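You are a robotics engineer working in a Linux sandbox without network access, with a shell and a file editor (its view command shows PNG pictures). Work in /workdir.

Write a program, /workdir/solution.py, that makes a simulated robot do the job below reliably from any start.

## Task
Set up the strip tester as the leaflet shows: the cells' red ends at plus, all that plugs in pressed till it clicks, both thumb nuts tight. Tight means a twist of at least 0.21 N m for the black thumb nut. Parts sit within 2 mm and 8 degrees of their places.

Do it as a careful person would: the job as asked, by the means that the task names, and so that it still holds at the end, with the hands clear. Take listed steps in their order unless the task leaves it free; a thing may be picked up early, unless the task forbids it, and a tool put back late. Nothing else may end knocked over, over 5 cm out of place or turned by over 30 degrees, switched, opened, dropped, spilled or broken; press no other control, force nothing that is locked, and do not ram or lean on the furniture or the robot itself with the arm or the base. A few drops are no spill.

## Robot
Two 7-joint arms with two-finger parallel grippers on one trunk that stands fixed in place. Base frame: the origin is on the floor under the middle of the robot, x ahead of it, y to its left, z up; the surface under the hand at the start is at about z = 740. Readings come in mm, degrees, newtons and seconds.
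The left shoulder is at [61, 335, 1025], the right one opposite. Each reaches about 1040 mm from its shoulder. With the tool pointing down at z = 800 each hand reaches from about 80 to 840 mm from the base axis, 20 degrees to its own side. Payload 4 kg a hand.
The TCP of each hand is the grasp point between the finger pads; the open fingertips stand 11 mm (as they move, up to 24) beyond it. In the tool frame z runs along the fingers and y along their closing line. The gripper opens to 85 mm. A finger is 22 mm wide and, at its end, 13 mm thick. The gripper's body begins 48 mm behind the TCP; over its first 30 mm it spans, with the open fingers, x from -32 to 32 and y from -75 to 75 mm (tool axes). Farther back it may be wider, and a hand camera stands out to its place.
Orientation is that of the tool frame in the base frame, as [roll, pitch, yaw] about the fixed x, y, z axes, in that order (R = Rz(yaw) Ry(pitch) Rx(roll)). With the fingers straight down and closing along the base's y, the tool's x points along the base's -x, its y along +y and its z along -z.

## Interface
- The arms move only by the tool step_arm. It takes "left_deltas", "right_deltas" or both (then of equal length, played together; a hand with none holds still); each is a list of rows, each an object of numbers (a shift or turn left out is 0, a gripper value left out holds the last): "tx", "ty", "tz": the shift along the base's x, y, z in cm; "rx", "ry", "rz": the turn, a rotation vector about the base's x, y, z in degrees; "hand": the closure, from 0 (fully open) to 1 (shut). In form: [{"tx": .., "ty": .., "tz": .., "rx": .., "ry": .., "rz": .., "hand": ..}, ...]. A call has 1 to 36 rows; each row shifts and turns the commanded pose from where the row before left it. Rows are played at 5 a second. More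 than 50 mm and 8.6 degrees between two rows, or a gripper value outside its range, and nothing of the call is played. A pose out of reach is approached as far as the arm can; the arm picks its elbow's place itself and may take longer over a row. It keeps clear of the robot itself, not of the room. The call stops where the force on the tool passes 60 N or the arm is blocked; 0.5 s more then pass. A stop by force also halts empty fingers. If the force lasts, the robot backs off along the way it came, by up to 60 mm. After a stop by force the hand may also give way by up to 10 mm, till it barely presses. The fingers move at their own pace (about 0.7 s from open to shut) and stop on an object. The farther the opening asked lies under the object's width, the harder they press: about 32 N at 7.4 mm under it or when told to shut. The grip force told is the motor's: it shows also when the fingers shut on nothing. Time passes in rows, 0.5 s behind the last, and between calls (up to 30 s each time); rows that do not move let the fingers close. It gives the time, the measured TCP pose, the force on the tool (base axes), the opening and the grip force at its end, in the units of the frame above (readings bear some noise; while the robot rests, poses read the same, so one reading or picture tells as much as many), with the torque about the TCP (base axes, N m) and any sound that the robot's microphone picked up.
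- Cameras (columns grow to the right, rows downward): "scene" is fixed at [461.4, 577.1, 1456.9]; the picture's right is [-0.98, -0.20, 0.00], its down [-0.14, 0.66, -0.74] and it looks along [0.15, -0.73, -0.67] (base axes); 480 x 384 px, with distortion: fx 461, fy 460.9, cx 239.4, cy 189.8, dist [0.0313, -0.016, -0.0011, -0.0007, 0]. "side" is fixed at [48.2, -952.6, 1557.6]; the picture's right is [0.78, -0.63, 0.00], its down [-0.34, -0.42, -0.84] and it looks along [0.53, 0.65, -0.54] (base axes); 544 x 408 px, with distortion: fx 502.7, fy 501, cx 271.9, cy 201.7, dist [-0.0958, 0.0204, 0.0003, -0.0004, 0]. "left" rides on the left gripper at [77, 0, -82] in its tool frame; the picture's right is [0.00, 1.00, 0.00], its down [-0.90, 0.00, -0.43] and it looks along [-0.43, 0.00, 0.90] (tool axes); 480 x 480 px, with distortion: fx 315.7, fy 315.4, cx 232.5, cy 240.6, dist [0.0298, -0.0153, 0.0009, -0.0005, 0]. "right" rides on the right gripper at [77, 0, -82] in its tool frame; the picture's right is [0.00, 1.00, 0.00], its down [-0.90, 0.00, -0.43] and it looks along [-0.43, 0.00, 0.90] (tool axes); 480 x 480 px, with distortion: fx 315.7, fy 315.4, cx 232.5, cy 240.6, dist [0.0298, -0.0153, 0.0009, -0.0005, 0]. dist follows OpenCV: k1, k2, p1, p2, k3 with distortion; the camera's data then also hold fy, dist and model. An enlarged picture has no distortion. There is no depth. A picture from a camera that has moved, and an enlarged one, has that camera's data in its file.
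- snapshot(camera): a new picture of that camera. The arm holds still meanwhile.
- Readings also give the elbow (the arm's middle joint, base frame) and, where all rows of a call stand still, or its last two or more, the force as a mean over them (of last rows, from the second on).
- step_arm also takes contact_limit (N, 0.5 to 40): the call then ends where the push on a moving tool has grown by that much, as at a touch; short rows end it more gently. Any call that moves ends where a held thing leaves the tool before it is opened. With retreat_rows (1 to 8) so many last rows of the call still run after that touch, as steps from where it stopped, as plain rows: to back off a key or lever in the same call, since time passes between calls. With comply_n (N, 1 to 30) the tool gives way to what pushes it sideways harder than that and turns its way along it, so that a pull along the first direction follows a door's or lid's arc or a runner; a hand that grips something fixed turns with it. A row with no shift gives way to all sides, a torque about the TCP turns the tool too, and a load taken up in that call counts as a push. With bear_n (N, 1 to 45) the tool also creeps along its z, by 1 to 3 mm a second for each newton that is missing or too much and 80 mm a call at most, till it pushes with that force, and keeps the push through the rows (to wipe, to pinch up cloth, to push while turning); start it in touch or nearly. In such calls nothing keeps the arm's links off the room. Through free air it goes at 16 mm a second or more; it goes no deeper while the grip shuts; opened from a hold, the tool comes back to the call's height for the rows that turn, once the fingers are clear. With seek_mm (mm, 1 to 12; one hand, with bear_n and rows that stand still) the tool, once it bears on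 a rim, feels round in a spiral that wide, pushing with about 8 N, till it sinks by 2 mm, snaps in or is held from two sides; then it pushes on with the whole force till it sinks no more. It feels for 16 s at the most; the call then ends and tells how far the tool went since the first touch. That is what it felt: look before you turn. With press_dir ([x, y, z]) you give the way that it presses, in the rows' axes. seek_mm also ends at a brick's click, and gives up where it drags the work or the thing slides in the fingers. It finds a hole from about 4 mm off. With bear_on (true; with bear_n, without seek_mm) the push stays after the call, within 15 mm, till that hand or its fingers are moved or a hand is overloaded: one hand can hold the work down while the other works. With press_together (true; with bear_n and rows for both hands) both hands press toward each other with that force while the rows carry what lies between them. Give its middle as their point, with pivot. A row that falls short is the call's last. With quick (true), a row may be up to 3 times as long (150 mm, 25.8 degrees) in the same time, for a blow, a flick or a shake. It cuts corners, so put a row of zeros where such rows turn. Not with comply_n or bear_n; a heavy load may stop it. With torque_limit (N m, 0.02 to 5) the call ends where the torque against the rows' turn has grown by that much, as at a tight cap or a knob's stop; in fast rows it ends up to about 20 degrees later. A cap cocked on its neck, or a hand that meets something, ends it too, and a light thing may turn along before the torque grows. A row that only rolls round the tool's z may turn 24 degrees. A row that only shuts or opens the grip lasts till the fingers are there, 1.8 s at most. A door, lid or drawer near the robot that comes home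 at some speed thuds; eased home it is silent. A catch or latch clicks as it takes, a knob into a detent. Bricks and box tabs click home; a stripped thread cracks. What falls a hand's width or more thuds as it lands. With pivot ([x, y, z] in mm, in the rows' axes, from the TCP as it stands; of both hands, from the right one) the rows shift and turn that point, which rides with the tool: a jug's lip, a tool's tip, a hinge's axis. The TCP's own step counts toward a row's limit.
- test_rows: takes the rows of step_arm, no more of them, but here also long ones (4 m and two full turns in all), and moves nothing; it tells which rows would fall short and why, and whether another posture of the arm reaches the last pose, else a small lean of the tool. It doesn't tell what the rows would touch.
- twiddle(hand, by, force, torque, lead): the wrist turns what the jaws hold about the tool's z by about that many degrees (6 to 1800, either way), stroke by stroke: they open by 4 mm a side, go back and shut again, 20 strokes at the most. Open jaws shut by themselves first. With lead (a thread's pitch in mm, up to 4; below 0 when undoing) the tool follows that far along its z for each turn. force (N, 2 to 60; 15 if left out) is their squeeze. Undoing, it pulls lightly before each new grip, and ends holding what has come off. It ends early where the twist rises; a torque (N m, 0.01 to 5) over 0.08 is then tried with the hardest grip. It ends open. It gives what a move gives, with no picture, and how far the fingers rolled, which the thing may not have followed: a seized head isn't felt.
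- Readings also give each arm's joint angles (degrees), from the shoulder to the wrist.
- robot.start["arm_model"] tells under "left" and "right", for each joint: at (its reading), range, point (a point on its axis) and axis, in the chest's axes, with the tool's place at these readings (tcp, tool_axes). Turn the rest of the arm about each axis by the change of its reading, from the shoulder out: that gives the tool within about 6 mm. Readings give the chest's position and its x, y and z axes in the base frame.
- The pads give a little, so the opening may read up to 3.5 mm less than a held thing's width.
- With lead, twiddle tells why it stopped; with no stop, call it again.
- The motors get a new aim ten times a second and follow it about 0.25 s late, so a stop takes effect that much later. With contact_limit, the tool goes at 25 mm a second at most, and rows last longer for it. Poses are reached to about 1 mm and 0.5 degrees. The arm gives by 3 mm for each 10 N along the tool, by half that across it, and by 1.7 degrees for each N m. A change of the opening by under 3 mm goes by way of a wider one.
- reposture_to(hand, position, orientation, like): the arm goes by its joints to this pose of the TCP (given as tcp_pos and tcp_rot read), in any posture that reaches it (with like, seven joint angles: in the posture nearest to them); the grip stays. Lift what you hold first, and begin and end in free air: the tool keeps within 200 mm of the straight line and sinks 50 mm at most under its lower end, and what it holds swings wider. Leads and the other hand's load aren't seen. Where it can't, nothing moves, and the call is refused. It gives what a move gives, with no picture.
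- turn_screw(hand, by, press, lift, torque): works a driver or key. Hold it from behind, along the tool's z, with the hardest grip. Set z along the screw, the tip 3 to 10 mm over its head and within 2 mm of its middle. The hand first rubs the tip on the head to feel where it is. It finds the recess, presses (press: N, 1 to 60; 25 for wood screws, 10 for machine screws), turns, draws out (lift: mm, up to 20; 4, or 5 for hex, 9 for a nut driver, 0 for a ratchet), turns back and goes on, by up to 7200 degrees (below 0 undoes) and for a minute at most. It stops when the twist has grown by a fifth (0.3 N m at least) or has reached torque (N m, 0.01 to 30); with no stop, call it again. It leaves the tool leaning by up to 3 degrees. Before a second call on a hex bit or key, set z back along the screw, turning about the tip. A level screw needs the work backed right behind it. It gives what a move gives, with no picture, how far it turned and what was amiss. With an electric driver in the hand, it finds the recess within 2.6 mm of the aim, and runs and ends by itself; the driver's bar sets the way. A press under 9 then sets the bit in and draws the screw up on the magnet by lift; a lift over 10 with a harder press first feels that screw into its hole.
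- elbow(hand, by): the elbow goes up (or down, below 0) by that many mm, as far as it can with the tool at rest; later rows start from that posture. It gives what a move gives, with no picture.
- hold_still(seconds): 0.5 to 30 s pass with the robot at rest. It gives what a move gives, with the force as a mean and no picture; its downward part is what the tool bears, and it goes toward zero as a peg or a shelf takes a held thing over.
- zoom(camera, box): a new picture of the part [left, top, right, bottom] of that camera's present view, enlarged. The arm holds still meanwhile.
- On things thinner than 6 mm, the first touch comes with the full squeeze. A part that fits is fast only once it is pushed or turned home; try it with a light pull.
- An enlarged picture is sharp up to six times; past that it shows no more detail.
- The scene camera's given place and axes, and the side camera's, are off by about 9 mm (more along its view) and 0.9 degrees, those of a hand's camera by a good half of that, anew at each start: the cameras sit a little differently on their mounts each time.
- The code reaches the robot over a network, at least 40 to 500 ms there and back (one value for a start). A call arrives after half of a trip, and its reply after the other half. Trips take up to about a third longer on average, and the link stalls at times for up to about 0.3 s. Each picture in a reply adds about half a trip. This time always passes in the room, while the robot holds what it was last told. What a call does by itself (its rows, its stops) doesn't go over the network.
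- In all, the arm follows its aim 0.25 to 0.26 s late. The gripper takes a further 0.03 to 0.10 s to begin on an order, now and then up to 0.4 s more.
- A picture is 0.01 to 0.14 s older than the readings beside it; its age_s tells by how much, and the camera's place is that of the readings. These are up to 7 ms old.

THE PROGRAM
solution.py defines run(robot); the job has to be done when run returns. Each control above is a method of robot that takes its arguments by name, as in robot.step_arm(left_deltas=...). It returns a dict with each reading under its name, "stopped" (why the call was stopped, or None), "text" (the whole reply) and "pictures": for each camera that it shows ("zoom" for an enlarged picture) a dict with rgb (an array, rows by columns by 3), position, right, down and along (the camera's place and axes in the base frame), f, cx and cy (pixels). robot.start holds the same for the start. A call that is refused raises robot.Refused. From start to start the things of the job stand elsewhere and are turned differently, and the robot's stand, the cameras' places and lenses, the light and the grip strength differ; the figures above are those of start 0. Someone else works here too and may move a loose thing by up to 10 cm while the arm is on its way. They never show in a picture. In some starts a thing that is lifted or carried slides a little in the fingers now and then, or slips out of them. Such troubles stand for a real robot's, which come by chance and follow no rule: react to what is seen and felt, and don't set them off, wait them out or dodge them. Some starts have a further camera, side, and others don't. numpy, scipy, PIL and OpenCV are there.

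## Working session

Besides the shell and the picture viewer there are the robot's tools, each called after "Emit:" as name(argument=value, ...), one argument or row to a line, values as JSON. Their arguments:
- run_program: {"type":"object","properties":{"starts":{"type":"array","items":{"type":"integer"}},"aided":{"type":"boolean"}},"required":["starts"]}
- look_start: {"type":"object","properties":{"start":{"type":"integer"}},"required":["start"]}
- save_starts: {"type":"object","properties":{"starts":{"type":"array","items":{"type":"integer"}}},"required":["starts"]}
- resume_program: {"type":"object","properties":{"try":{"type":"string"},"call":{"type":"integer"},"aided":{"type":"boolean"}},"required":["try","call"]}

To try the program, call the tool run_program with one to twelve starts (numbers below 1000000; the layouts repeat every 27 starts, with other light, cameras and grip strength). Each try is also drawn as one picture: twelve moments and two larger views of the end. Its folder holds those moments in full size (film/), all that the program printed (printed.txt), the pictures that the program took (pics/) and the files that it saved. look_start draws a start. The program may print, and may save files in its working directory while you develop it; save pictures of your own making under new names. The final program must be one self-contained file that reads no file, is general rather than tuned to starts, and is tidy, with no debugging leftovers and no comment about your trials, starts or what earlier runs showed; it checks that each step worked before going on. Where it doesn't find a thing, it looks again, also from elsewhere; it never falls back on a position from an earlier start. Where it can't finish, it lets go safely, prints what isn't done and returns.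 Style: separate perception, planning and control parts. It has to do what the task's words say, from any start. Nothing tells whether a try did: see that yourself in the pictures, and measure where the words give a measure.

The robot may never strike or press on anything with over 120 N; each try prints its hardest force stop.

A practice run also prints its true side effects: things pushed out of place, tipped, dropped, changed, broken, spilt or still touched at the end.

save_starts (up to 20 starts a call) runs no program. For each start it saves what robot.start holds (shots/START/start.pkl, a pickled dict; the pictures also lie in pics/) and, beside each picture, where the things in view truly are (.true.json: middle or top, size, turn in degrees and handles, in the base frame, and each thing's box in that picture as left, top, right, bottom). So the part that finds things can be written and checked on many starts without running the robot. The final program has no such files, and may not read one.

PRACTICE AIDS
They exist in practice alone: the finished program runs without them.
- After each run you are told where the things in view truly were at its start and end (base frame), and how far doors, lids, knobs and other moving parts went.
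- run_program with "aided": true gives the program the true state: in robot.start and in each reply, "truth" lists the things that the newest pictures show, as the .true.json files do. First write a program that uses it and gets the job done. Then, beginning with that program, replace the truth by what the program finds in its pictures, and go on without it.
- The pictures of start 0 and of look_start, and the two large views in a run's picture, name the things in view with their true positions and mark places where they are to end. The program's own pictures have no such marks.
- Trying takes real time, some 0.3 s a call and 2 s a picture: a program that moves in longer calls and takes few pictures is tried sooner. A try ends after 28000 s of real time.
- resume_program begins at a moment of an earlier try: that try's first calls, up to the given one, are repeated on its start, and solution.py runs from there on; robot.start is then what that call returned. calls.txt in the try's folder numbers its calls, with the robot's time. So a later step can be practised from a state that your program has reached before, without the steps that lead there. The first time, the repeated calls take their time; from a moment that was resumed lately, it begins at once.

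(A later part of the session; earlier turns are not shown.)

Emit:
run_program(
  starts=[324,325,328,329,330,331,332,333,334,335,337,338],
)

```text
start 324: the program ran to its end; ended at 1415 s after 606 calls; force stops 0; side effects: none; picture: runs/029_start324/film.png
truly, at the start (base frame, mm): white end stop middle [778.0, 214.0, 756.0], turned 156.0 degrees; spacer sleeve middle [532.0, -312.0, 756.0], turned -16.0 degrees; white end stop middle [782.0, 99.0, 756.0], turned 6.0 degrees; spacer sleeve middle [761.0, -411.0, 756.0], turned -145.0 degrees; sample strip middle [580.0, -132.0, 750.0], turned -176.0 degrees; clear press plate middle [635.0, 50.0, 756.0], turned -90.0 degrees; brown probe block middle [571.0, 96.0, 752.0], turned 136.0 degrees; brown probe block middle [529.0, 0.0, 752.0], turned 50.0 degrees; brown probe block middle [548.0, 45.0, 752.0], turned -94.0 degrees; brown probe block middle [722.0, 116.0, 752.0], turned -39.0 degrees; brown probe block middle [699.0, 205.0, 752.0], turned -53.0 degrees; brown probe block middle [562.0, -81.0, 752.0], turned 69.0 degrees; black thumb nut middle [743.0, -295.0, 747.0], turned -114.0 degrees; black thumb nut middle [664.0, -395.0, 747.0], turned 160.0 degrees; teal round cell middle [532.0, -234.0, 747.0], turned -21.0 degrees; teal round cell middle [660.0, -255.0, 749.0], turned -39.0 degrees
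truly, at the end (base frame, mm): white end stop middle [809.0, -159.0, 790.0], turned -89.0 degrees; spacer sleeve middle [810.0, 14.0, 790.0], turned 3.0 degrees; white end stop middle [808.0, -21.0, 790.0], turned 89.0 degrees; spacer sleeve middle [809.0, -195.0, 790.0], turned -113.0 degrees; sample strip middle [809.0, -90.0, 803.0], turned -90.0 degrees; clear press plate middle [809.0, -91.0, 811.0], turned -90.0 degrees; brown probe block middle [809.0, -80.0, 788.0], turned 90.0 degrees; brown probe block middle [809.0, -122.0, 788.0], turned -90.0 degrees; brown probe block middle [809.0, -59.0, 788.0], turned -90.0 degrees; brown probe block middle [809.0, -143.0, 788.0], turned -90.0 degrees; brown probe block middle [809.0, -38.0, 788.0], turned -90.0 degrees; brown probe block middle [809.0, -101.0, 788.0], turned -90.0 degrees; black thumb nut middle [809.0, -194.0, 822.0], turned -165.0 degrees; black thumb nut middle [809.0, 14.0, 822.0], turned 124.0 degrees; teal round cell middle [731.0, -52.0, 785.0], turned -89.0 degrees; teal round cell middle [731.0, 14.0, 785.0], turned -91.0 degrees
fitted 20 t 1414.5 MB 374 cpu 297

start 325: the program ran to its end; ended at 1132 s after 463 calls; force stops 0; side effects: none; picture: runs/029_start325/film.png
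truly, at the start (base frame, mm): white end stop middle [659.0, 312.0, 756.0], turned -8.0 degrees; spacer sleeve middle [504.0, 147.0, 756.0], turned -71.0 degrees; white end stop middle [707.0, 456.0, 756.0], turned -101.0 degrees; spacer sleeve middle [772.0, -248.0, 756.0], turned -101.0 degrees; sample strip middle [585.0, 35.0, 755.0], turned -90.0 degrees; clear press plate middle [591.0, 297.0, 756.0], turned -94.0 degrees; brown probe block middle [712.0, 401.0, 752.0], turned -159.0 degrees; brown probe block middle [534.0, 107.0, 752.0], turned -72.0 degrees; brown probe block middle [482.0, 9.0, 752.0], turned 40.0 degrees; brown probe block middle [522.0, 189.0, 752.0], turned 92.0 degrees; brown probe block middle [638.0, -29.0, 752.0], turned -8.0 degrees; brown probe block middle [483.0, 71.0, 752.0], turned 135.0 degrees; black thumb nut middle [803.0, -113.0, 747.0], turned -171.0 degrees; black thumb nut middle [913.0, -181.0, 747.0], turned -97.0 degrees; teal round cell middle [577.0, -73.0, 751.0], turned -3.0 degrees; teal round cell middle [677.0, -119.0, 747.0], turned 47.0 degrees
truly, at the end (base frame, mm): white end stop middle [758.0, 40.0, 790.0], turned -90.0 degrees; spacer sleeve middle [759.0, 214.0, 790.0], turned -70.0 degrees; white end stop middle [759.0, 179.0, 790.0], turned 90.0 degrees; spacer sleeve middle [759.0, 5.0, 790.0], turned 3.0 degrees; sample strip middle [759.0, 111.0, 803.0], turned -90.0 degrees; clear press plate middle [759.0, 110.0, 811.0], turned 90.0 degrees; brown probe block middle [759.0, 120.0, 788.0], turned 90.0 degrees; brown probe block middle [759.0, 78.0, 788.0], turned -90.0 degrees; brown probe block middle [759.0, 57.0, 788.0], turned 90.0 degrees; brown probe block middle [759.0, 141.0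, 788.0], turned 90.0 degrees; brown probe block middle [759.0, 162.0, 788.0], turned -90.0 degrees; brown probe block middle [759.0, 99.0, 788.0], turned 89.0 degrees; black thumb nut middle [759.0, 6.0, 822.0], turned 156.0 degrees; black thumb nut middle [759.0, 214.0, 822.0], turned -70.0 degrees; teal round cell middle [681.0, 148.0, 784.0], turned -90.0 degrees; teal round cell middle [681.0, 214.0, 785.0], turned -90.0 degrees
fitted 20 t 1132.1 MB 373 cpu 192

start 328: the program ran to its end; ended at 905 s after 359 calls; force stops 0; side effects: none; picture: runs/029_start328/film.png
truly, at the start (base frame, mm): white end stop middle [418.0, 40.0, 756.0], turned 139.0 degrees; spacer sleeve middle [633.0, -254.0, 756.0], turned 92.0 degrees; white end stop middle [673.0, 264.0, 756.0], turned -53.0 degrees; spacer sleeve middle [538.0, -51.0, 756.0], turned -69.0 degrees; sample strip middle [483.0, -61.0, 755.0], turned -90.0 degrees; clear press plate middle [485.0, 150.0, 756.0], turned -90.0 degrees; brown probe block middle [410.0, 247.0, 752.0], turned -56.0 degrees; brown probe block middle [544.0, 234.0, 752.0], turned -67.0 degrees; brown probe block middle [600.0, 284.0, 752.0], turned -51.0 degrees; brown probe block middle [421.0, 109.0, 752.0], turned 148.0 degrees; brown probe block middle [372.0, 112.0, 752.0], turned -90.0 degrees; brown probe block middle [603.0, 197.0, 752.0], turned 55.0 degrees; black thumb nut middle [692.0, -217.0, 747.0], turned 4.0 degrees; black thumb nut middle [781.0, -233.0, 747.0], turned 176.0 degrees; teal round cell middle [389.0, -194.0, 747.0], turned 138.0 degrees; teal round cell middle [620.0, -185.0, 747.0], turned 103.0 degrees
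truly, at the end (base frame, mm): white end stop middle [659.0, 80.0, 790.0], turned 90.0 degrees; spacer sleeve middle [659.0, -95.0, 790.0], turned 46.0 degrees; white end stop middle [659.0, -60.0, 790.0], turned -90.0 degrees; spacer sleeve middle [659.0, 114.0, 790.0], turned -161.0 degrees; sample strip middle [659.0, 9.0, 803.0], turned -90.0 degrees; clear press plate middle [660.0, 9.0, 811.0], turned -90.0 degrees; brown probe block middle [659.0, -22.0, 788.0], turned -90.0 degrees; brown probe block middle [659.0, -43.0, 788.0], turned -90.0 degrees; brown probe block middle [659.0, 21.0, 788.0], turned -90.0 degrees; brown probe block middle [659.0, 41.0, 788.0], turned 90.0 degrees; brown probe block middle [659.0, 62.0, 788.0], turned -90.0 degrees; brown probe block middle [659.0, 0.0, 788.0], turned 90.0 degrees; black thumb nut middle [659.0, -94.0, 822.0], turned 1.0 degrees; black thumb nut middle [659.0, 114.0, 822.0], turned 17.0 degrees; teal round cell middle [389.0, -194.0, 747.0], turned 138.0 degrees; teal round cell middle [620.0, -185.0, 747.0], turned 103.0 degrees
Stopped: a thumb nut did not come tight. Not done: cell (not fitted), cell (not fitted), fuse (not fitted), relay (not fitted), green lamp (not fitted), red lamp (not fitted), thumb nut (not fast).
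fitted 14 t 905.0 MB 286 cpu 181

start 329: the program ran to its end; ended at 1064 s after 458 calls; force stops 0; side effects: none; picture: runs/029_start329/film.png
truly, at the start (base frame, mm): white end stop middle [617.0, 288.0, 756.0], turned -64.0 degrees; spacer sleeve middle [603.0, -317.0, 756.0], turned -161.0 degrees; white end stop middle [697.0, 232.0, 756.0], turned -52.0 degrees; spacer sleeve middle [534.0, -294.0, 756.0], turned 109.0 degrees; sample strip middle [485.0, -65.0, 755.0], turned -90.0 degrees; clear press plate middle [485.0, 150.0, 756.0], turned -90.0 degrees; brown probe block middle [548.0, 272.0, 752.0], turned -60.0 degrees; brown probe block middle [370.0, 160.0, 752.0], turned 3.0 degrees; brown probe block middle [573.0, 201.0, 752.0], turned -169.0 degrees; brown probe block middle [391.0, 73.0, 752.0], turned -81.0 degrees; brown probe block middle [438.0, 85.0, 752.0], turned -3.0 degrees; brown probe block middle [402.0, -56.0, 752.0], turned -107.0 degrees; black thumb nut middle [662.0, -255.0, 747.0], turned 120.0 degrees; black thumb nut middle [715.0, -264.0, 747.0], turned -16.0 degrees; teal round cell middle [450.0, -205.0, 751.0], turned -90.0 degrees; teal round cell middle [572.0, -153.0, 747.0], turned -145.0 degrees
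truly, at the end (base frame, mm): white end stop middle [660.0, -59.0, 790.0], turned -90.0 degrees; spacer sleeve middle [659.0, 113.0, 790.0], turned -134.0 degrees; white end stop middle [659.0, 79.0, 790.0], turned 90.0 degrees; spacer sleeve middle [659.0, -95.0, 790.0], turned 62.0 degrees; sample strip middle [659.0, 9.0, 803.0], turned -90.0 degrees; clear press plate middle [660.0, 10.0, 811.0], turned -90.0 degrees; brown probe block middle [659.0, -22.0, 788.0], turned -90.0 degrees; brown probe block middle [659.0, 62.0, 788.0], turned -90.0 degrees; brown probe block middle [659.0, -43.0, 788.0], turned -90.0 degrees; brown probe block middle [659.0, 41.0, 788.0], turned -90.0 degrees; brown probe block middle [659.0, 20.0, 788.0], turned -90.0 degrees; brown probe block middle [659.0, -1.0, 788.0], turned -90.0 degrees; black thumb nut middle [659.0, 114.0, 822.0], turned 58.0 degrees; black thumb nut middle [659.0, -94.0, 822.0], turned -6.0 degrees; teal round cell middle [581.0, 48.0, 785.0], turned -90.0 degrees; teal round cell middle [581.0, 114.0, 784.0], turned -90.0 degrees
fitted 20 t 1064.1 MB 378 cpu 283

start 330: the program ran to its end; ended at 1225 s after 521 calls; force stops 0; side effects: none; picture: runs/029_start330/film.png
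truly, at the start (base frame, mm): white end stop middle [433.0, 72.0, 756.0], turned 7.0 degrees; spacer sleeve middle [536.0, -378.0, 756.0], turned -110.0 degrees; white end stop middle [542.0, 81.0, 756.0], turned 173.0 degrees; spacer sleeve middle [263.0, -216.0, 756.0], turned -22.0 degrees; sample strip middle [335.0, -215.0, 755.0], turned -90.0 degrees; clear press plate middle [335.0, 0.0, 756.0], turned -90.0 degrees; brown probe block middle [300.0, 150.0, 752.0], turned -105.0 degrees; brown probe block middle [241.0, 36.0, 752.0], turned -3.0 degrees; brown probe block middle [442.0, 175.0, 752.0], turned -99.0 degrees; brown probe block middle [256.0, -175.0, 752.0], turned -63.0 degrees; brown probe block middle [405.0, 133.0, 752.0], turned 97.0 degrees; brown probe block middle [266.0, -281.0, 752.0], turned -102.0 degrees; black thumb nut middle [565.0, -300.0, 747.0], turned -37.0 degrees; black thumb nut middle [410.0, -392.0, 747.0], turned -153.0 degrees; teal round cell middle [300.0, -355.0, 751.0], turned -90.0 degrees; teal round cell middle [350.0, -355.0, 751.0], turned -90.0 degrees
truly, at the end (base frame, mm): white end stop middle [509.0, -209.0, 790.0], turned -90.0 degrees; spacer sleeve middle [509.0, -244.0, 790.0], turned -81.0 degrees; white end stop middle [509.0, -71.0, 790.0], turned 90.0 degrees; spacer sleeve middle [509.0, -36.0, 790.0], turned -136.0 degrees; sample strip middle [509.0, -139.0, 803.0], turned -90.0 degrees; clear press plate middle [510.0, -140.0, 811.0], turned -90.0 degrees; brown probe block middle [509.0, -109.0, 788.0], turned -89.0 degrees; brown probe block middle [509.0, -151.0, 788.0], turned -90.0 degrees; brown probe block middle [509.0, -172.0, 788.0], turned -90.0 degrees; brown probe block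 middle [509.0, -88.0, 788.0], turned -90.0 degrees; brown probe block middle [509.0, -193.0, 788.0], turned -90.0 degrees; black thumb nut middle [509.0, -36.0, 822.0], turned -45.0 degrees; black thumb nut middle [509.0, -244.0, 822.0], turned -156.0 degrees; teal round cell middle [431.0, -36.0, 784.0], turned -90.0 degrees; teal round cell middle [431.0, -102.0, 785.0], turned -90.0 degrees; yellow fuse carrier middle [431.0, -154.0, 788.0], turned -88.0 degrees
fitted 20 t 1224.6 MB 394 cpu 289

start 331: the program ran to its end; ended at 1431 s after 568 calls; force stops 0; side effects: none; picture: runs/029_start331/film.png
truly, at the start (base frame, mm): white end stop middle [575.0, 386.0, 756.0], turned -26.0 degrees; spacer sleeve middle [420.0, 24.0, 756.0], turned -126.0 degrees; white end stop middle [402.0, 256.0, 756.0], turned 180.0 degrees; spacer sleeve middle [480.0, -259.0, 756.0], turned -90.0 degrees; sample strip middle [485.0, -15.0, 755.0], turned -90.0 degrees; clear press plate middle [504.0, 230.0, 755.0], turned 90.0 degrees; brown probe block middle [436.0, -71.0, 752.0], turned 1.0 degrees; brown probe block middle [386.0, -30.0, 752.0], turned 68.0 degrees; brown probe block middle [575.0, 261.0, 752.0], turned -114.0 degrees; brown probe block middle [438.0, 346.0, 752.0], turned 125.0 degrees; brown probe block middle [372.0, -87.0, 752.0], turned 152.0 degrees; brown probe block middle [416.0, 87.0, 752.0], turned -176.0 degrees; black thumb nut middle [643.0, -157.0, 747.0], turned -94.0 degrees; black thumb nut middle [731.0, -121.0, 747.0], turned 88.0 degrees; teal round cell middle [385.0, -181.0, 747.0], turned 13.0 degrees; teal round cell middle [533.0, -149.0, 750.0], turned 16.0 degrees
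truly, at the end (base frame, mm): white end stop middle [659.0, -9.0, 790.0], turned -91.0 degrees; spacer sleeve middle [660.0, 163.0, 790.0], turned -80.0 degrees; white end stop middle [659.0, 129.0, 790.0], turned 90.0 degrees; spacer sleeve middle [659.0, -44.0, 790.0], turned -89.0 degrees; sample strip middle [660.0, 60.0, 803.0], turned -90.0 degrees; clear press plate middle [659.0, 60.0, 811.0], turned 90.0 degrees; brown probe block middle [659.0, 49.0, 788.0], turned 90.0 degrees; brown probe block middle [659.0, 28.0, 788.0], turned 90.0 degrees; brown probe block middle [659.0, 7.0, 788.0], turned -90.0 degrees; brown probe block middle [659.0, 91.0, 788.0], turned -90.0 degrees; brown probe block middle [659.0, 112.0, 788.0], turned -90.0 degrees; brown probe block middle [659.0, 70.0, 788.0], turned 90.0 degrees; black thumb nut middle [659.0, -44.0, 822.0], turned -103.0 degrees; black thumb nut middle [659.0, 164.0, 822.0], turned 53.0 degrees; teal round cell middle [581.0, 98.0, 786.0], turned -90.0 degrees; teal round cell middle [581.0, 164.0, 784.0], turned -90.0 degrees
fitted 20 t 1430.8 MB 406 cpu 457

start 332: the program ran to its end; ended at 1254 s after 530 calls; force stops 0; side effects: none; picture: runs/029_start332/film.png
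truly, at the start (base frame, mm): white end stop middle [605.0, 230.0, 756.0], turned 51.0 degrees; spacer sleeve middle [676.0, -413.0, 756.0], turned 172.0 degrees; white end stop middle [684.0, 163.0, 756.0], turned 11.0 degrees; spacer sleeve middle [639.0, -244.0, 756.0], turned 81.0 degrees; sample strip middle [535.0, -107.0, 755.0], turned -92.0 degrees; clear press plate middle [535.0, 100.0, 756.0], turned -90.0 degrees; brown probe block middle [454.0, 248.0, 752.0], turned -86.0 degrees; brown probe block middle [786.0, 251.0, 752.0], turned -52.0 degrees; brown probe block middle [465.0, -33.0, 752.0], turned 169.0 degrees; brown probe block middle [474.0, 154.0, 752.0], turned 72.0 degrees; brown probe block middle [421.0, 34.0, 752.0], turned 118.0 degrees; brown probe block middle [444.0, -325.0, 752.0], turned -120.0 degrees; black thumb nut middle [764.0, -253.0, 747.0], turned -7.0 degrees; black thumb nut middle [678.0, -346.0, 747.0], turned -45.0 degrees; teal round cell middle [500.0, -255.0, 751.0], turned -90.0 degrees; teal round cell middle [598.0, -271.0, 747.0], turned -82.0 degrees
truly, at the end (base frame, mm): white end stop middle [710.0, -109.0, 790.0], turned -90.0 degrees; spacer sleeve middle [709.0, 64.0, 790.0], turned -130.0 degrees; white end stop middle [710.0, 29.0, 790.0], turned 91.0 degrees; spacer sleeve middle [708.0, -144.0, 790.0], turned 94.0 degrees; sample strip middle [709.0, -41.0, 803.0], turned -90.0 degrees; clear press plate middle [709.0, -40.0, 811.0], turned -90.0 degrees; brown probe block middle [709.0, -93.0, 788.0], turned -90.0 degrees; brown probe block middle [709.0, 12.0, 788.0], turned -90.0 degrees; brown probe block middle [709.0, -30.0, 788.0], turned -90.0 degrees; brown probe block middle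 [709.0, -72.0, 788.0], turned 90.0 degrees; brown probe block middle [709.0, -9.0, 788.0], turned 91.0 degrees; brown probe block middle [709.0, -51.0, 788.0], turned -90.0 degrees; black thumb nut middle [709.0, 64.0, 822.0], turned -10.0 degrees; black thumb nut middle [709.0, -144.0, 822.0], turned -41.0 degrees; teal round cell middle [631.0, 64.0, 784.0], turned -90.0 degrees; teal round cell middle [631.0, -2.0, 784.0], turned -90.0 degrees
fitted 20 t 1254.4 MB 374 cpu 315

start 333: the program ran to its end; ended at 1261 s after 560 calls; force stops 0; side effects: none; picture: runs/029_start333/film.png
truly, at the start (base frame, mm): white end stop middle [421.0, 149.0, 756.0], turned 145.0 degrees; spacer sleeve middle [598.0, -134.0, 756.0], turned 83.0 degrees; white end stop middle [636.0, 361.0, 756.0], turned 155.0 degrees; spacer sleeve middle [600.0, -198.0, 756.0], turned -159.0 degrees; sample strip middle [461.0, -66.0, 752.0], turned 30.0 degrees; clear press plate middle [485.0, 200.0, 756.0], turned -90.0 degrees; brown probe block middle [706.0, 223.0, 752.0], turned -100.0 degrees; brown probe block middle [425.0, 303.0, 752.0], turned -17.0 degrees; brown probe block middle [399.0, 250.0, 752.0], turned -102.0 degrees; brown probe block middle [348.0, 55.0, 752.0], turned 1.0 degrees; brown probe block middle [409.0, 91.0, 752.0], turned 71.0 degrees; brown probe block middle [536.0, 138.0, 752.0], turned -17.0 degrees; black thumb nut middle [733.0, -133.0, 747.0], turned 57.0 degrees; black thumb nut middle [605.0, -244.0, 747.0], turned 0.0 degrees; teal round cell middle [450.0, -155.0, 751.0], turned -90.0 degrees; teal round cell middle [665.0, -167.0, 747.0], turned 7.0 degrees
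truly, at the end (base frame, mm): white end stop middle [659.0, -9.0, 790.0], turned -90.0 degrees; spacer sleeve middle [660.0, -44.0, 790.0], turned 96.0 degrees; white end stop middle [659.0, 129.0, 790.0], turned 90.0 degrees; spacer sleeve middle [659.0, 164.0, 790.0], turned -162.0 degrees; sample strip middle [659.0, 61.0, 803.0], turned -89.0 degrees; clear press plate middle [660.0, 59.0, 811.0], turned -90.0 degrees; brown probe block middle [659.0, 91.0, 788.0], turned 90.0 degrees; brown probe block middle [659.0, 70.0, 788.0], turned -90.0 degrees; brown probe block middle [659.0, 49.0, 788.0], turned -90.0 degrees; brown probe block middle [659.0, 7.0, 788.0], turned -90.0 degrees; brown probe block middle [659.0, 28.0, 788.0], turned 90.0 degrees; brown probe block middle [659.0, 112.0, 788.0], turned 90.0 degrees; black thumb nut middle [659.0, 164.0, 822.0], turned 54.0 degrees; black thumb nut middle [659.0, -44.0, 822.0], turned -30.0 degrees; teal round cell middle [581.0, 98.0, 785.0], turned -90.0 degrees; teal round cell middle [581.0, 164.0, 785.0], turned -90.0 degrees
fitted 20 t 1260.8 MB 371 cpu 318

start 334: the program ran to its end; ended at 1176 s after 487 calls; force stops 0; side effects: none; picture: runs/029_start334/film.png
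truly, at the start (base frame, mm): white end stop middle [813.0, 245.0, 756.0], turned 37.0 degrees; spacer sleeve middle [730.0, -245.0, 756.0], turned -70.0 degrees; white end stop middle [493.0, 234.0, 756.0], turned -64.0 degrees; spacer sleeve middle [772.0, -348.0, 756.0], turned 110.0 degrees; sample strip middle [585.0, -115.0, 755.0], turned -90.0 degrees; clear press plate middle [585.0, 100.0, 756.0], turned -90.0 degrees; brown probe block middle [522.0, 91.0, 752.0], turned -93.0 degrees; brown probe block middle [527.0, -56.0, 752.0], turned 167.0 degrees; brown probe block middle [641.0, 173.0, 752.0], turned -3.0 degrees; brown probe block middle [751.0, 210.0, 752.0], turned -33.0 degrees; brown probe block middle [632.0, -131.0, 752.0], turned 65.0 degrees; brown probe block middle [490.0, -278.0, 752.0], turned 19.0 degrees; black thumb nut middle [677.0, -242.0, 747.0], turned 26.0 degrees; black thumb nut middle [727.0, -310.0, 747.0], turned 93.0 degrees; teal round cell middle [550.0, -255.0, 751.0], turned -90.0 degrees; teal round cell middle [600.0, -255.0, 751.0], turned -90.0 degrees
truly, at the end (base frame, mm): white end stop middle [760.0, 29.0, 790.0], turned 90.0 degrees; spacer sleeve middle [758.0, -144.0, 790.0], turned -56.0 degrees; white end stop middle [760.0, -110.0, 790.0], turned -90.0 degrees; spacer sleeve middle [759.0, 63.0, 790.0], turned 145.0 degrees; sample strip middle [760.0, -40.0, 803.0], turned -90.0 degrees; clear press plate middle [760.0, -40.0, 811.0], turned -90.0 degrees; brown probe block middle [759.0, -30.0, 788.0], turned -90.0 degrees; brown probe block middle [759.0, -9.0, 788.0], turned -90.0 degrees; brown probe block middle [759.0, -72.0, 788.0], turned 90.0 degrees; brown probe block middle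 [759.0, 12.0, 788.0], turned -90.0 degrees; brown probe block middle [759.0, -93.0, 788.0], turned 90.0 degrees; brown probe block middle [759.0, -51.0, 788.0], turned -90.0 degrees; black thumb nut middle [759.0, -144.0, 822.0], turned -6.0 degrees; black thumb nut middle [759.0, 64.0, 822.0], turned 84.0 degrees; teal round cell middle [681.0, 64.0, 784.0], turned -90.0 degrees; teal round cell middle [681.0, -2.0, 785.0], turned -90.0 degrees
fitted 20 t 1176.0 MB 389 cpu 201

start 335: the program ran to its end; ended at 1173 s after 503 calls; force stops 0; side effects: none; picture: runs/029_start335/film.png
truly, at the start (base frame, mm): white end stop middle [712.0, 131.0, 756.0], turned -176.0 degrees; spacer sleeve middle [485.0, -198.0, 756.0], turned -76.0 degrees; white end stop middle [945.0, 147.0, 756.0], turned -44.0 degrees; spacer sleeve middle [797.0, -286.0, 756.0], turned 57.0 degrees; sample strip middle [564.0, -131.0, 753.0], turned -5.0 degrees; clear press plate middle [585.0, 61.0, 756.0], turned -91.0 degrees; brown probe block middle [492.0, 135.0, 752.0], turned 122.0 degrees; brown probe block middle [499.0, -54.0, 752.0], turned -59.0 degrees; brown probe block middle [635.0, 11.0, 752.0], turned -179.0 degrees; brown probe block middle [523.0, 33.0, 752.0], turned 8.0 degrees; brown probe block middle [631.0, -188.0, 752.0], turned -71.0 degrees; brown probe block middle [462.0, -103.0, 752.0], turned 143.0 degrees; black thumb nut middle [751.0, -331.0, 747.0], turned 85.0 degrees; black thumb nut middle [692.0, -288.0, 747.0], turned 100.0 degrees; teal round cell middle [491.0, -317.0, 747.0], turned -123.0 degrees; teal round cell middle [600.0, -305.0, 751.0], turned -90.0 degrees
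truly, at the end (base frame, mm): white end stop middle [759.0, -159.0, 790.0], turned -90.0 degrees; spacer sleeve middle [759.0, 13.0, 790.0], turned -156.0 degrees; white end stop middle [759.0, -21.0, 790.0], turned 87.0 degrees; spacer sleeve middle [759.0, -194.0, 790.0], turned 73.0 degrees; sample strip middle [759.0, -90.0, 803.0], turned -90.0 degrees; clear press plate middle [760.0, -90.0, 811.0], turned -90.0 degrees; brown probe block middle [759.0, -59.0, 788.0], turned 90.0 degrees; brown probe block middle [759.0, -38.0, 788.0], turned -90.0 degrees; brown probe block middle [759.0, -122.0, 788.0], turned -91.0 degrees; brown probe block middle [759.0, -101.0, 788.0], turned 90.0 degrees; brown probe block middle [759.0, -143.0, 788.0], turned 90.0 degrees; brown probe block middle [759.0, -80.0, 788.0], turned 90.0 degrees; black thumb nut middle [759.0, -194.0, 822.0], turned 52.0 degrees; black thumb nut middle [759.0, 14.0, 822.0], turned 81.0 degrees; teal round cell middle [681.0, -52.0, 784.0], turned -90.0 degrees; teal round cell middle [681.0, 14.0, 785.0], turned -90.0 degrees
fitted 20 t 1173.1 MB 414 cpu 232

start 337: the program ran to its end; ended at 1026 s after 470 calls; force stops 0; side effects: none; picture: runs/029_start337/film.png
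truly, at the start (base frame, mm): white end stop middle [744.0, 214.0, 756.0], turned -111.0 degrees; spacer sleeve middle [574.0, -308.0, 756.0], turned -56.0 degrees; white end stop middle [661.0, 234.0, 756.0], turned -28.0 degrees; spacer sleeve middle [674.0, -343.0, 756.0], turned 78.0 degrees; sample strip middle [536.0, -73.0, 755.0], turned -90.0 degrees; clear press plate middle [535.0, 150.0, 756.0], turned -90.0 degrees; brown probe block middle [812.0, 307.0, 752.0], turned 109.0 degrees; brown probe block middle [594.0, 223.0, 752.0], turned 113.0 degrees; brown probe block middle [442.0, 250.0, 752.0], turned 137.0 degrees; brown probe block middle [614.0, 173.0, 752.0], turned -76.0 degrees; brown probe block middle [616.0, 303.0, 752.0], turned 19.0 degrees; brown probe block middle [444.0, -144.0, 752.0], turned -81.0 degrees; black thumb nut middle [746.0, -153.0, 747.0], turned -53.0 degrees; black thumb nut middle [759.0, -279.0, 747.0], turned -151.0 degrees; teal round cell middle [485.0, -286.0, 747.0], turned 172.0 degrees; teal round cell middle [701.0, -235.0, 747.0], turned 132.0 degrees
truly, at the end (base frame, mm): white end stop middle [709.0, -59.0, 790.0], turned -90.0 degrees; spacer sleeve middle [709.0, -95.0, 790.0], turned -73.0 degrees; white end stop middle [709.0, 79.0, 790.0], turned 90.0 degrees; spacer sleeve middle [709.0, 113.0, 790.0], turned 111.0 degrees; sample strip middle [709.0, 11.0, 803.0], turned -90.0 degrees; clear press plate middle [708.0, 10.0, 811.0], turned -90.0 degrees; brown probe block middle [709.0, -43.0, 788.0], turned 90.0 degrees; brown probe block middle [709.0, 62.0, 788.0], turned -90.0 degrees; brown probe block middle [709.0, 41.0, 788.0], turned -90.0 degrees; brown probe block middle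 [709.0, -22.0, 788.0], turned -90.0 degrees; brown probe block middle [709.0, 20.0, 788.0], turned -90.0 degrees; brown probe block middle [709.0, -1.0, 788.0], turned -90.0 degrees; black thumb nut middle [709.0, 114.0, 822.0], turned -117.0 degrees; black thumb nut middle [709.0, -94.0, 822.0], turned -144.0 degrees; teal round cell middle [631.0, 48.0, 785.0], turned -90.0 degrees; teal round cell middle [631.0, 114.0, 785.0], turned -89.0 degrees
fitted 20 t 1025.6 MB 372 cpu 225

start 338: the program ran to its end; ended at 1267 s after 485 calls; force stops 0; side effects: none; picture: runs/029_start338/film.png
truly, at the start (base frame, mm): white end stop middle [736.0, 459.0, 756.0], turned 3.0 degrees; spacer sleeve middle [723.0, -123.0, 756.0], turned 114.0 degrees; white end stop middle [782.0, 330.0, 756.0], turned 80.0 degrees; spacer sleeve middle [609.0, -200.0, 756.0], turned -46.0 degrees; sample strip middle [578.0, 29.0, 755.0], turned 16.0 degrees; clear press plate middle [585.0, 250.0, 756.0], turned -90.0 degrees; brown probe block middle [454.0, 368.0, 752.0], turned 126.0 degrees; brown probe block middle [780.0, 382.0, 752.0], turned 0.0 degrees; brown probe block middle [462.0, 183.0, 752.0], turned 48.0 degrees; brown probe block middle [520.0, 146.0, 752.0], turned 23.0 degrees; brown probe block middle [651.0, 270.0, 752.0], turned -20.0 degrees; brown probe block middle [699.0, 329.0, 752.0], turned 50.0 degrees; black thumb nut middle [787.0, -93.0, 747.0], turned -77.0 degrees; black thumb nut middle [822.0, -184.0, 747.0], turned 55.0 degrees; teal round cell middle [550.0, -105.0, 751.0], turned -90.0 degrees; teal round cell middle [600.0, -105.0, 751.0], turned -90.0 degrees
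truly, at the end (base frame, mm): white end stop middle [759.0, 179.0, 790.0], turned 90.0 degrees; spacer sleeve middle [759.0, 6.0, 790.0], turned 87.0 degrees; white end stop middle [760.0, 41.0, 790.0], turned -90.0 degrees; spacer sleeve middle [759.0, 214.0, 790.0], turned -51.0 degrees; sample strip middle [759.0, 109.0, 803.0], turned -90.0 degrees; clear press plate middle [760.0, 109.0, 811.0], turned -90.0 degrees; brown probe block middle [759.0, 78.0, 788.0], turned -90.0 degrees; brown probe block middle [759.0, 141.0, 788.0], turned -90.0 degrees; brown probe block middle [759.0, 99.0, 788.0], turned 90.0 degrees; brown probe block middle [759.0, 120.0, 788.0], turned 90.0 degrees; brown probe block middle [759.0, 162.0, 788.0], turned -90.0 degrees; brown probe block middle [759.0, 57.0, 788.0], turned -90.0 degrees; black thumb nut middle [759.0, 6.0, 822.0], turned -111.0 degrees; black thumb nut middle [759.0, 214.0, 822.0], turned 111.0 degrees; teal round cell middle [681.0, 148.0, 785.0], turned -90.0 degrees; teal round cell middle [681.0, 214.0, 785.0], turned -90.0 degrees
fitted 20 t 1267.1 MB 391 cpu 191
```

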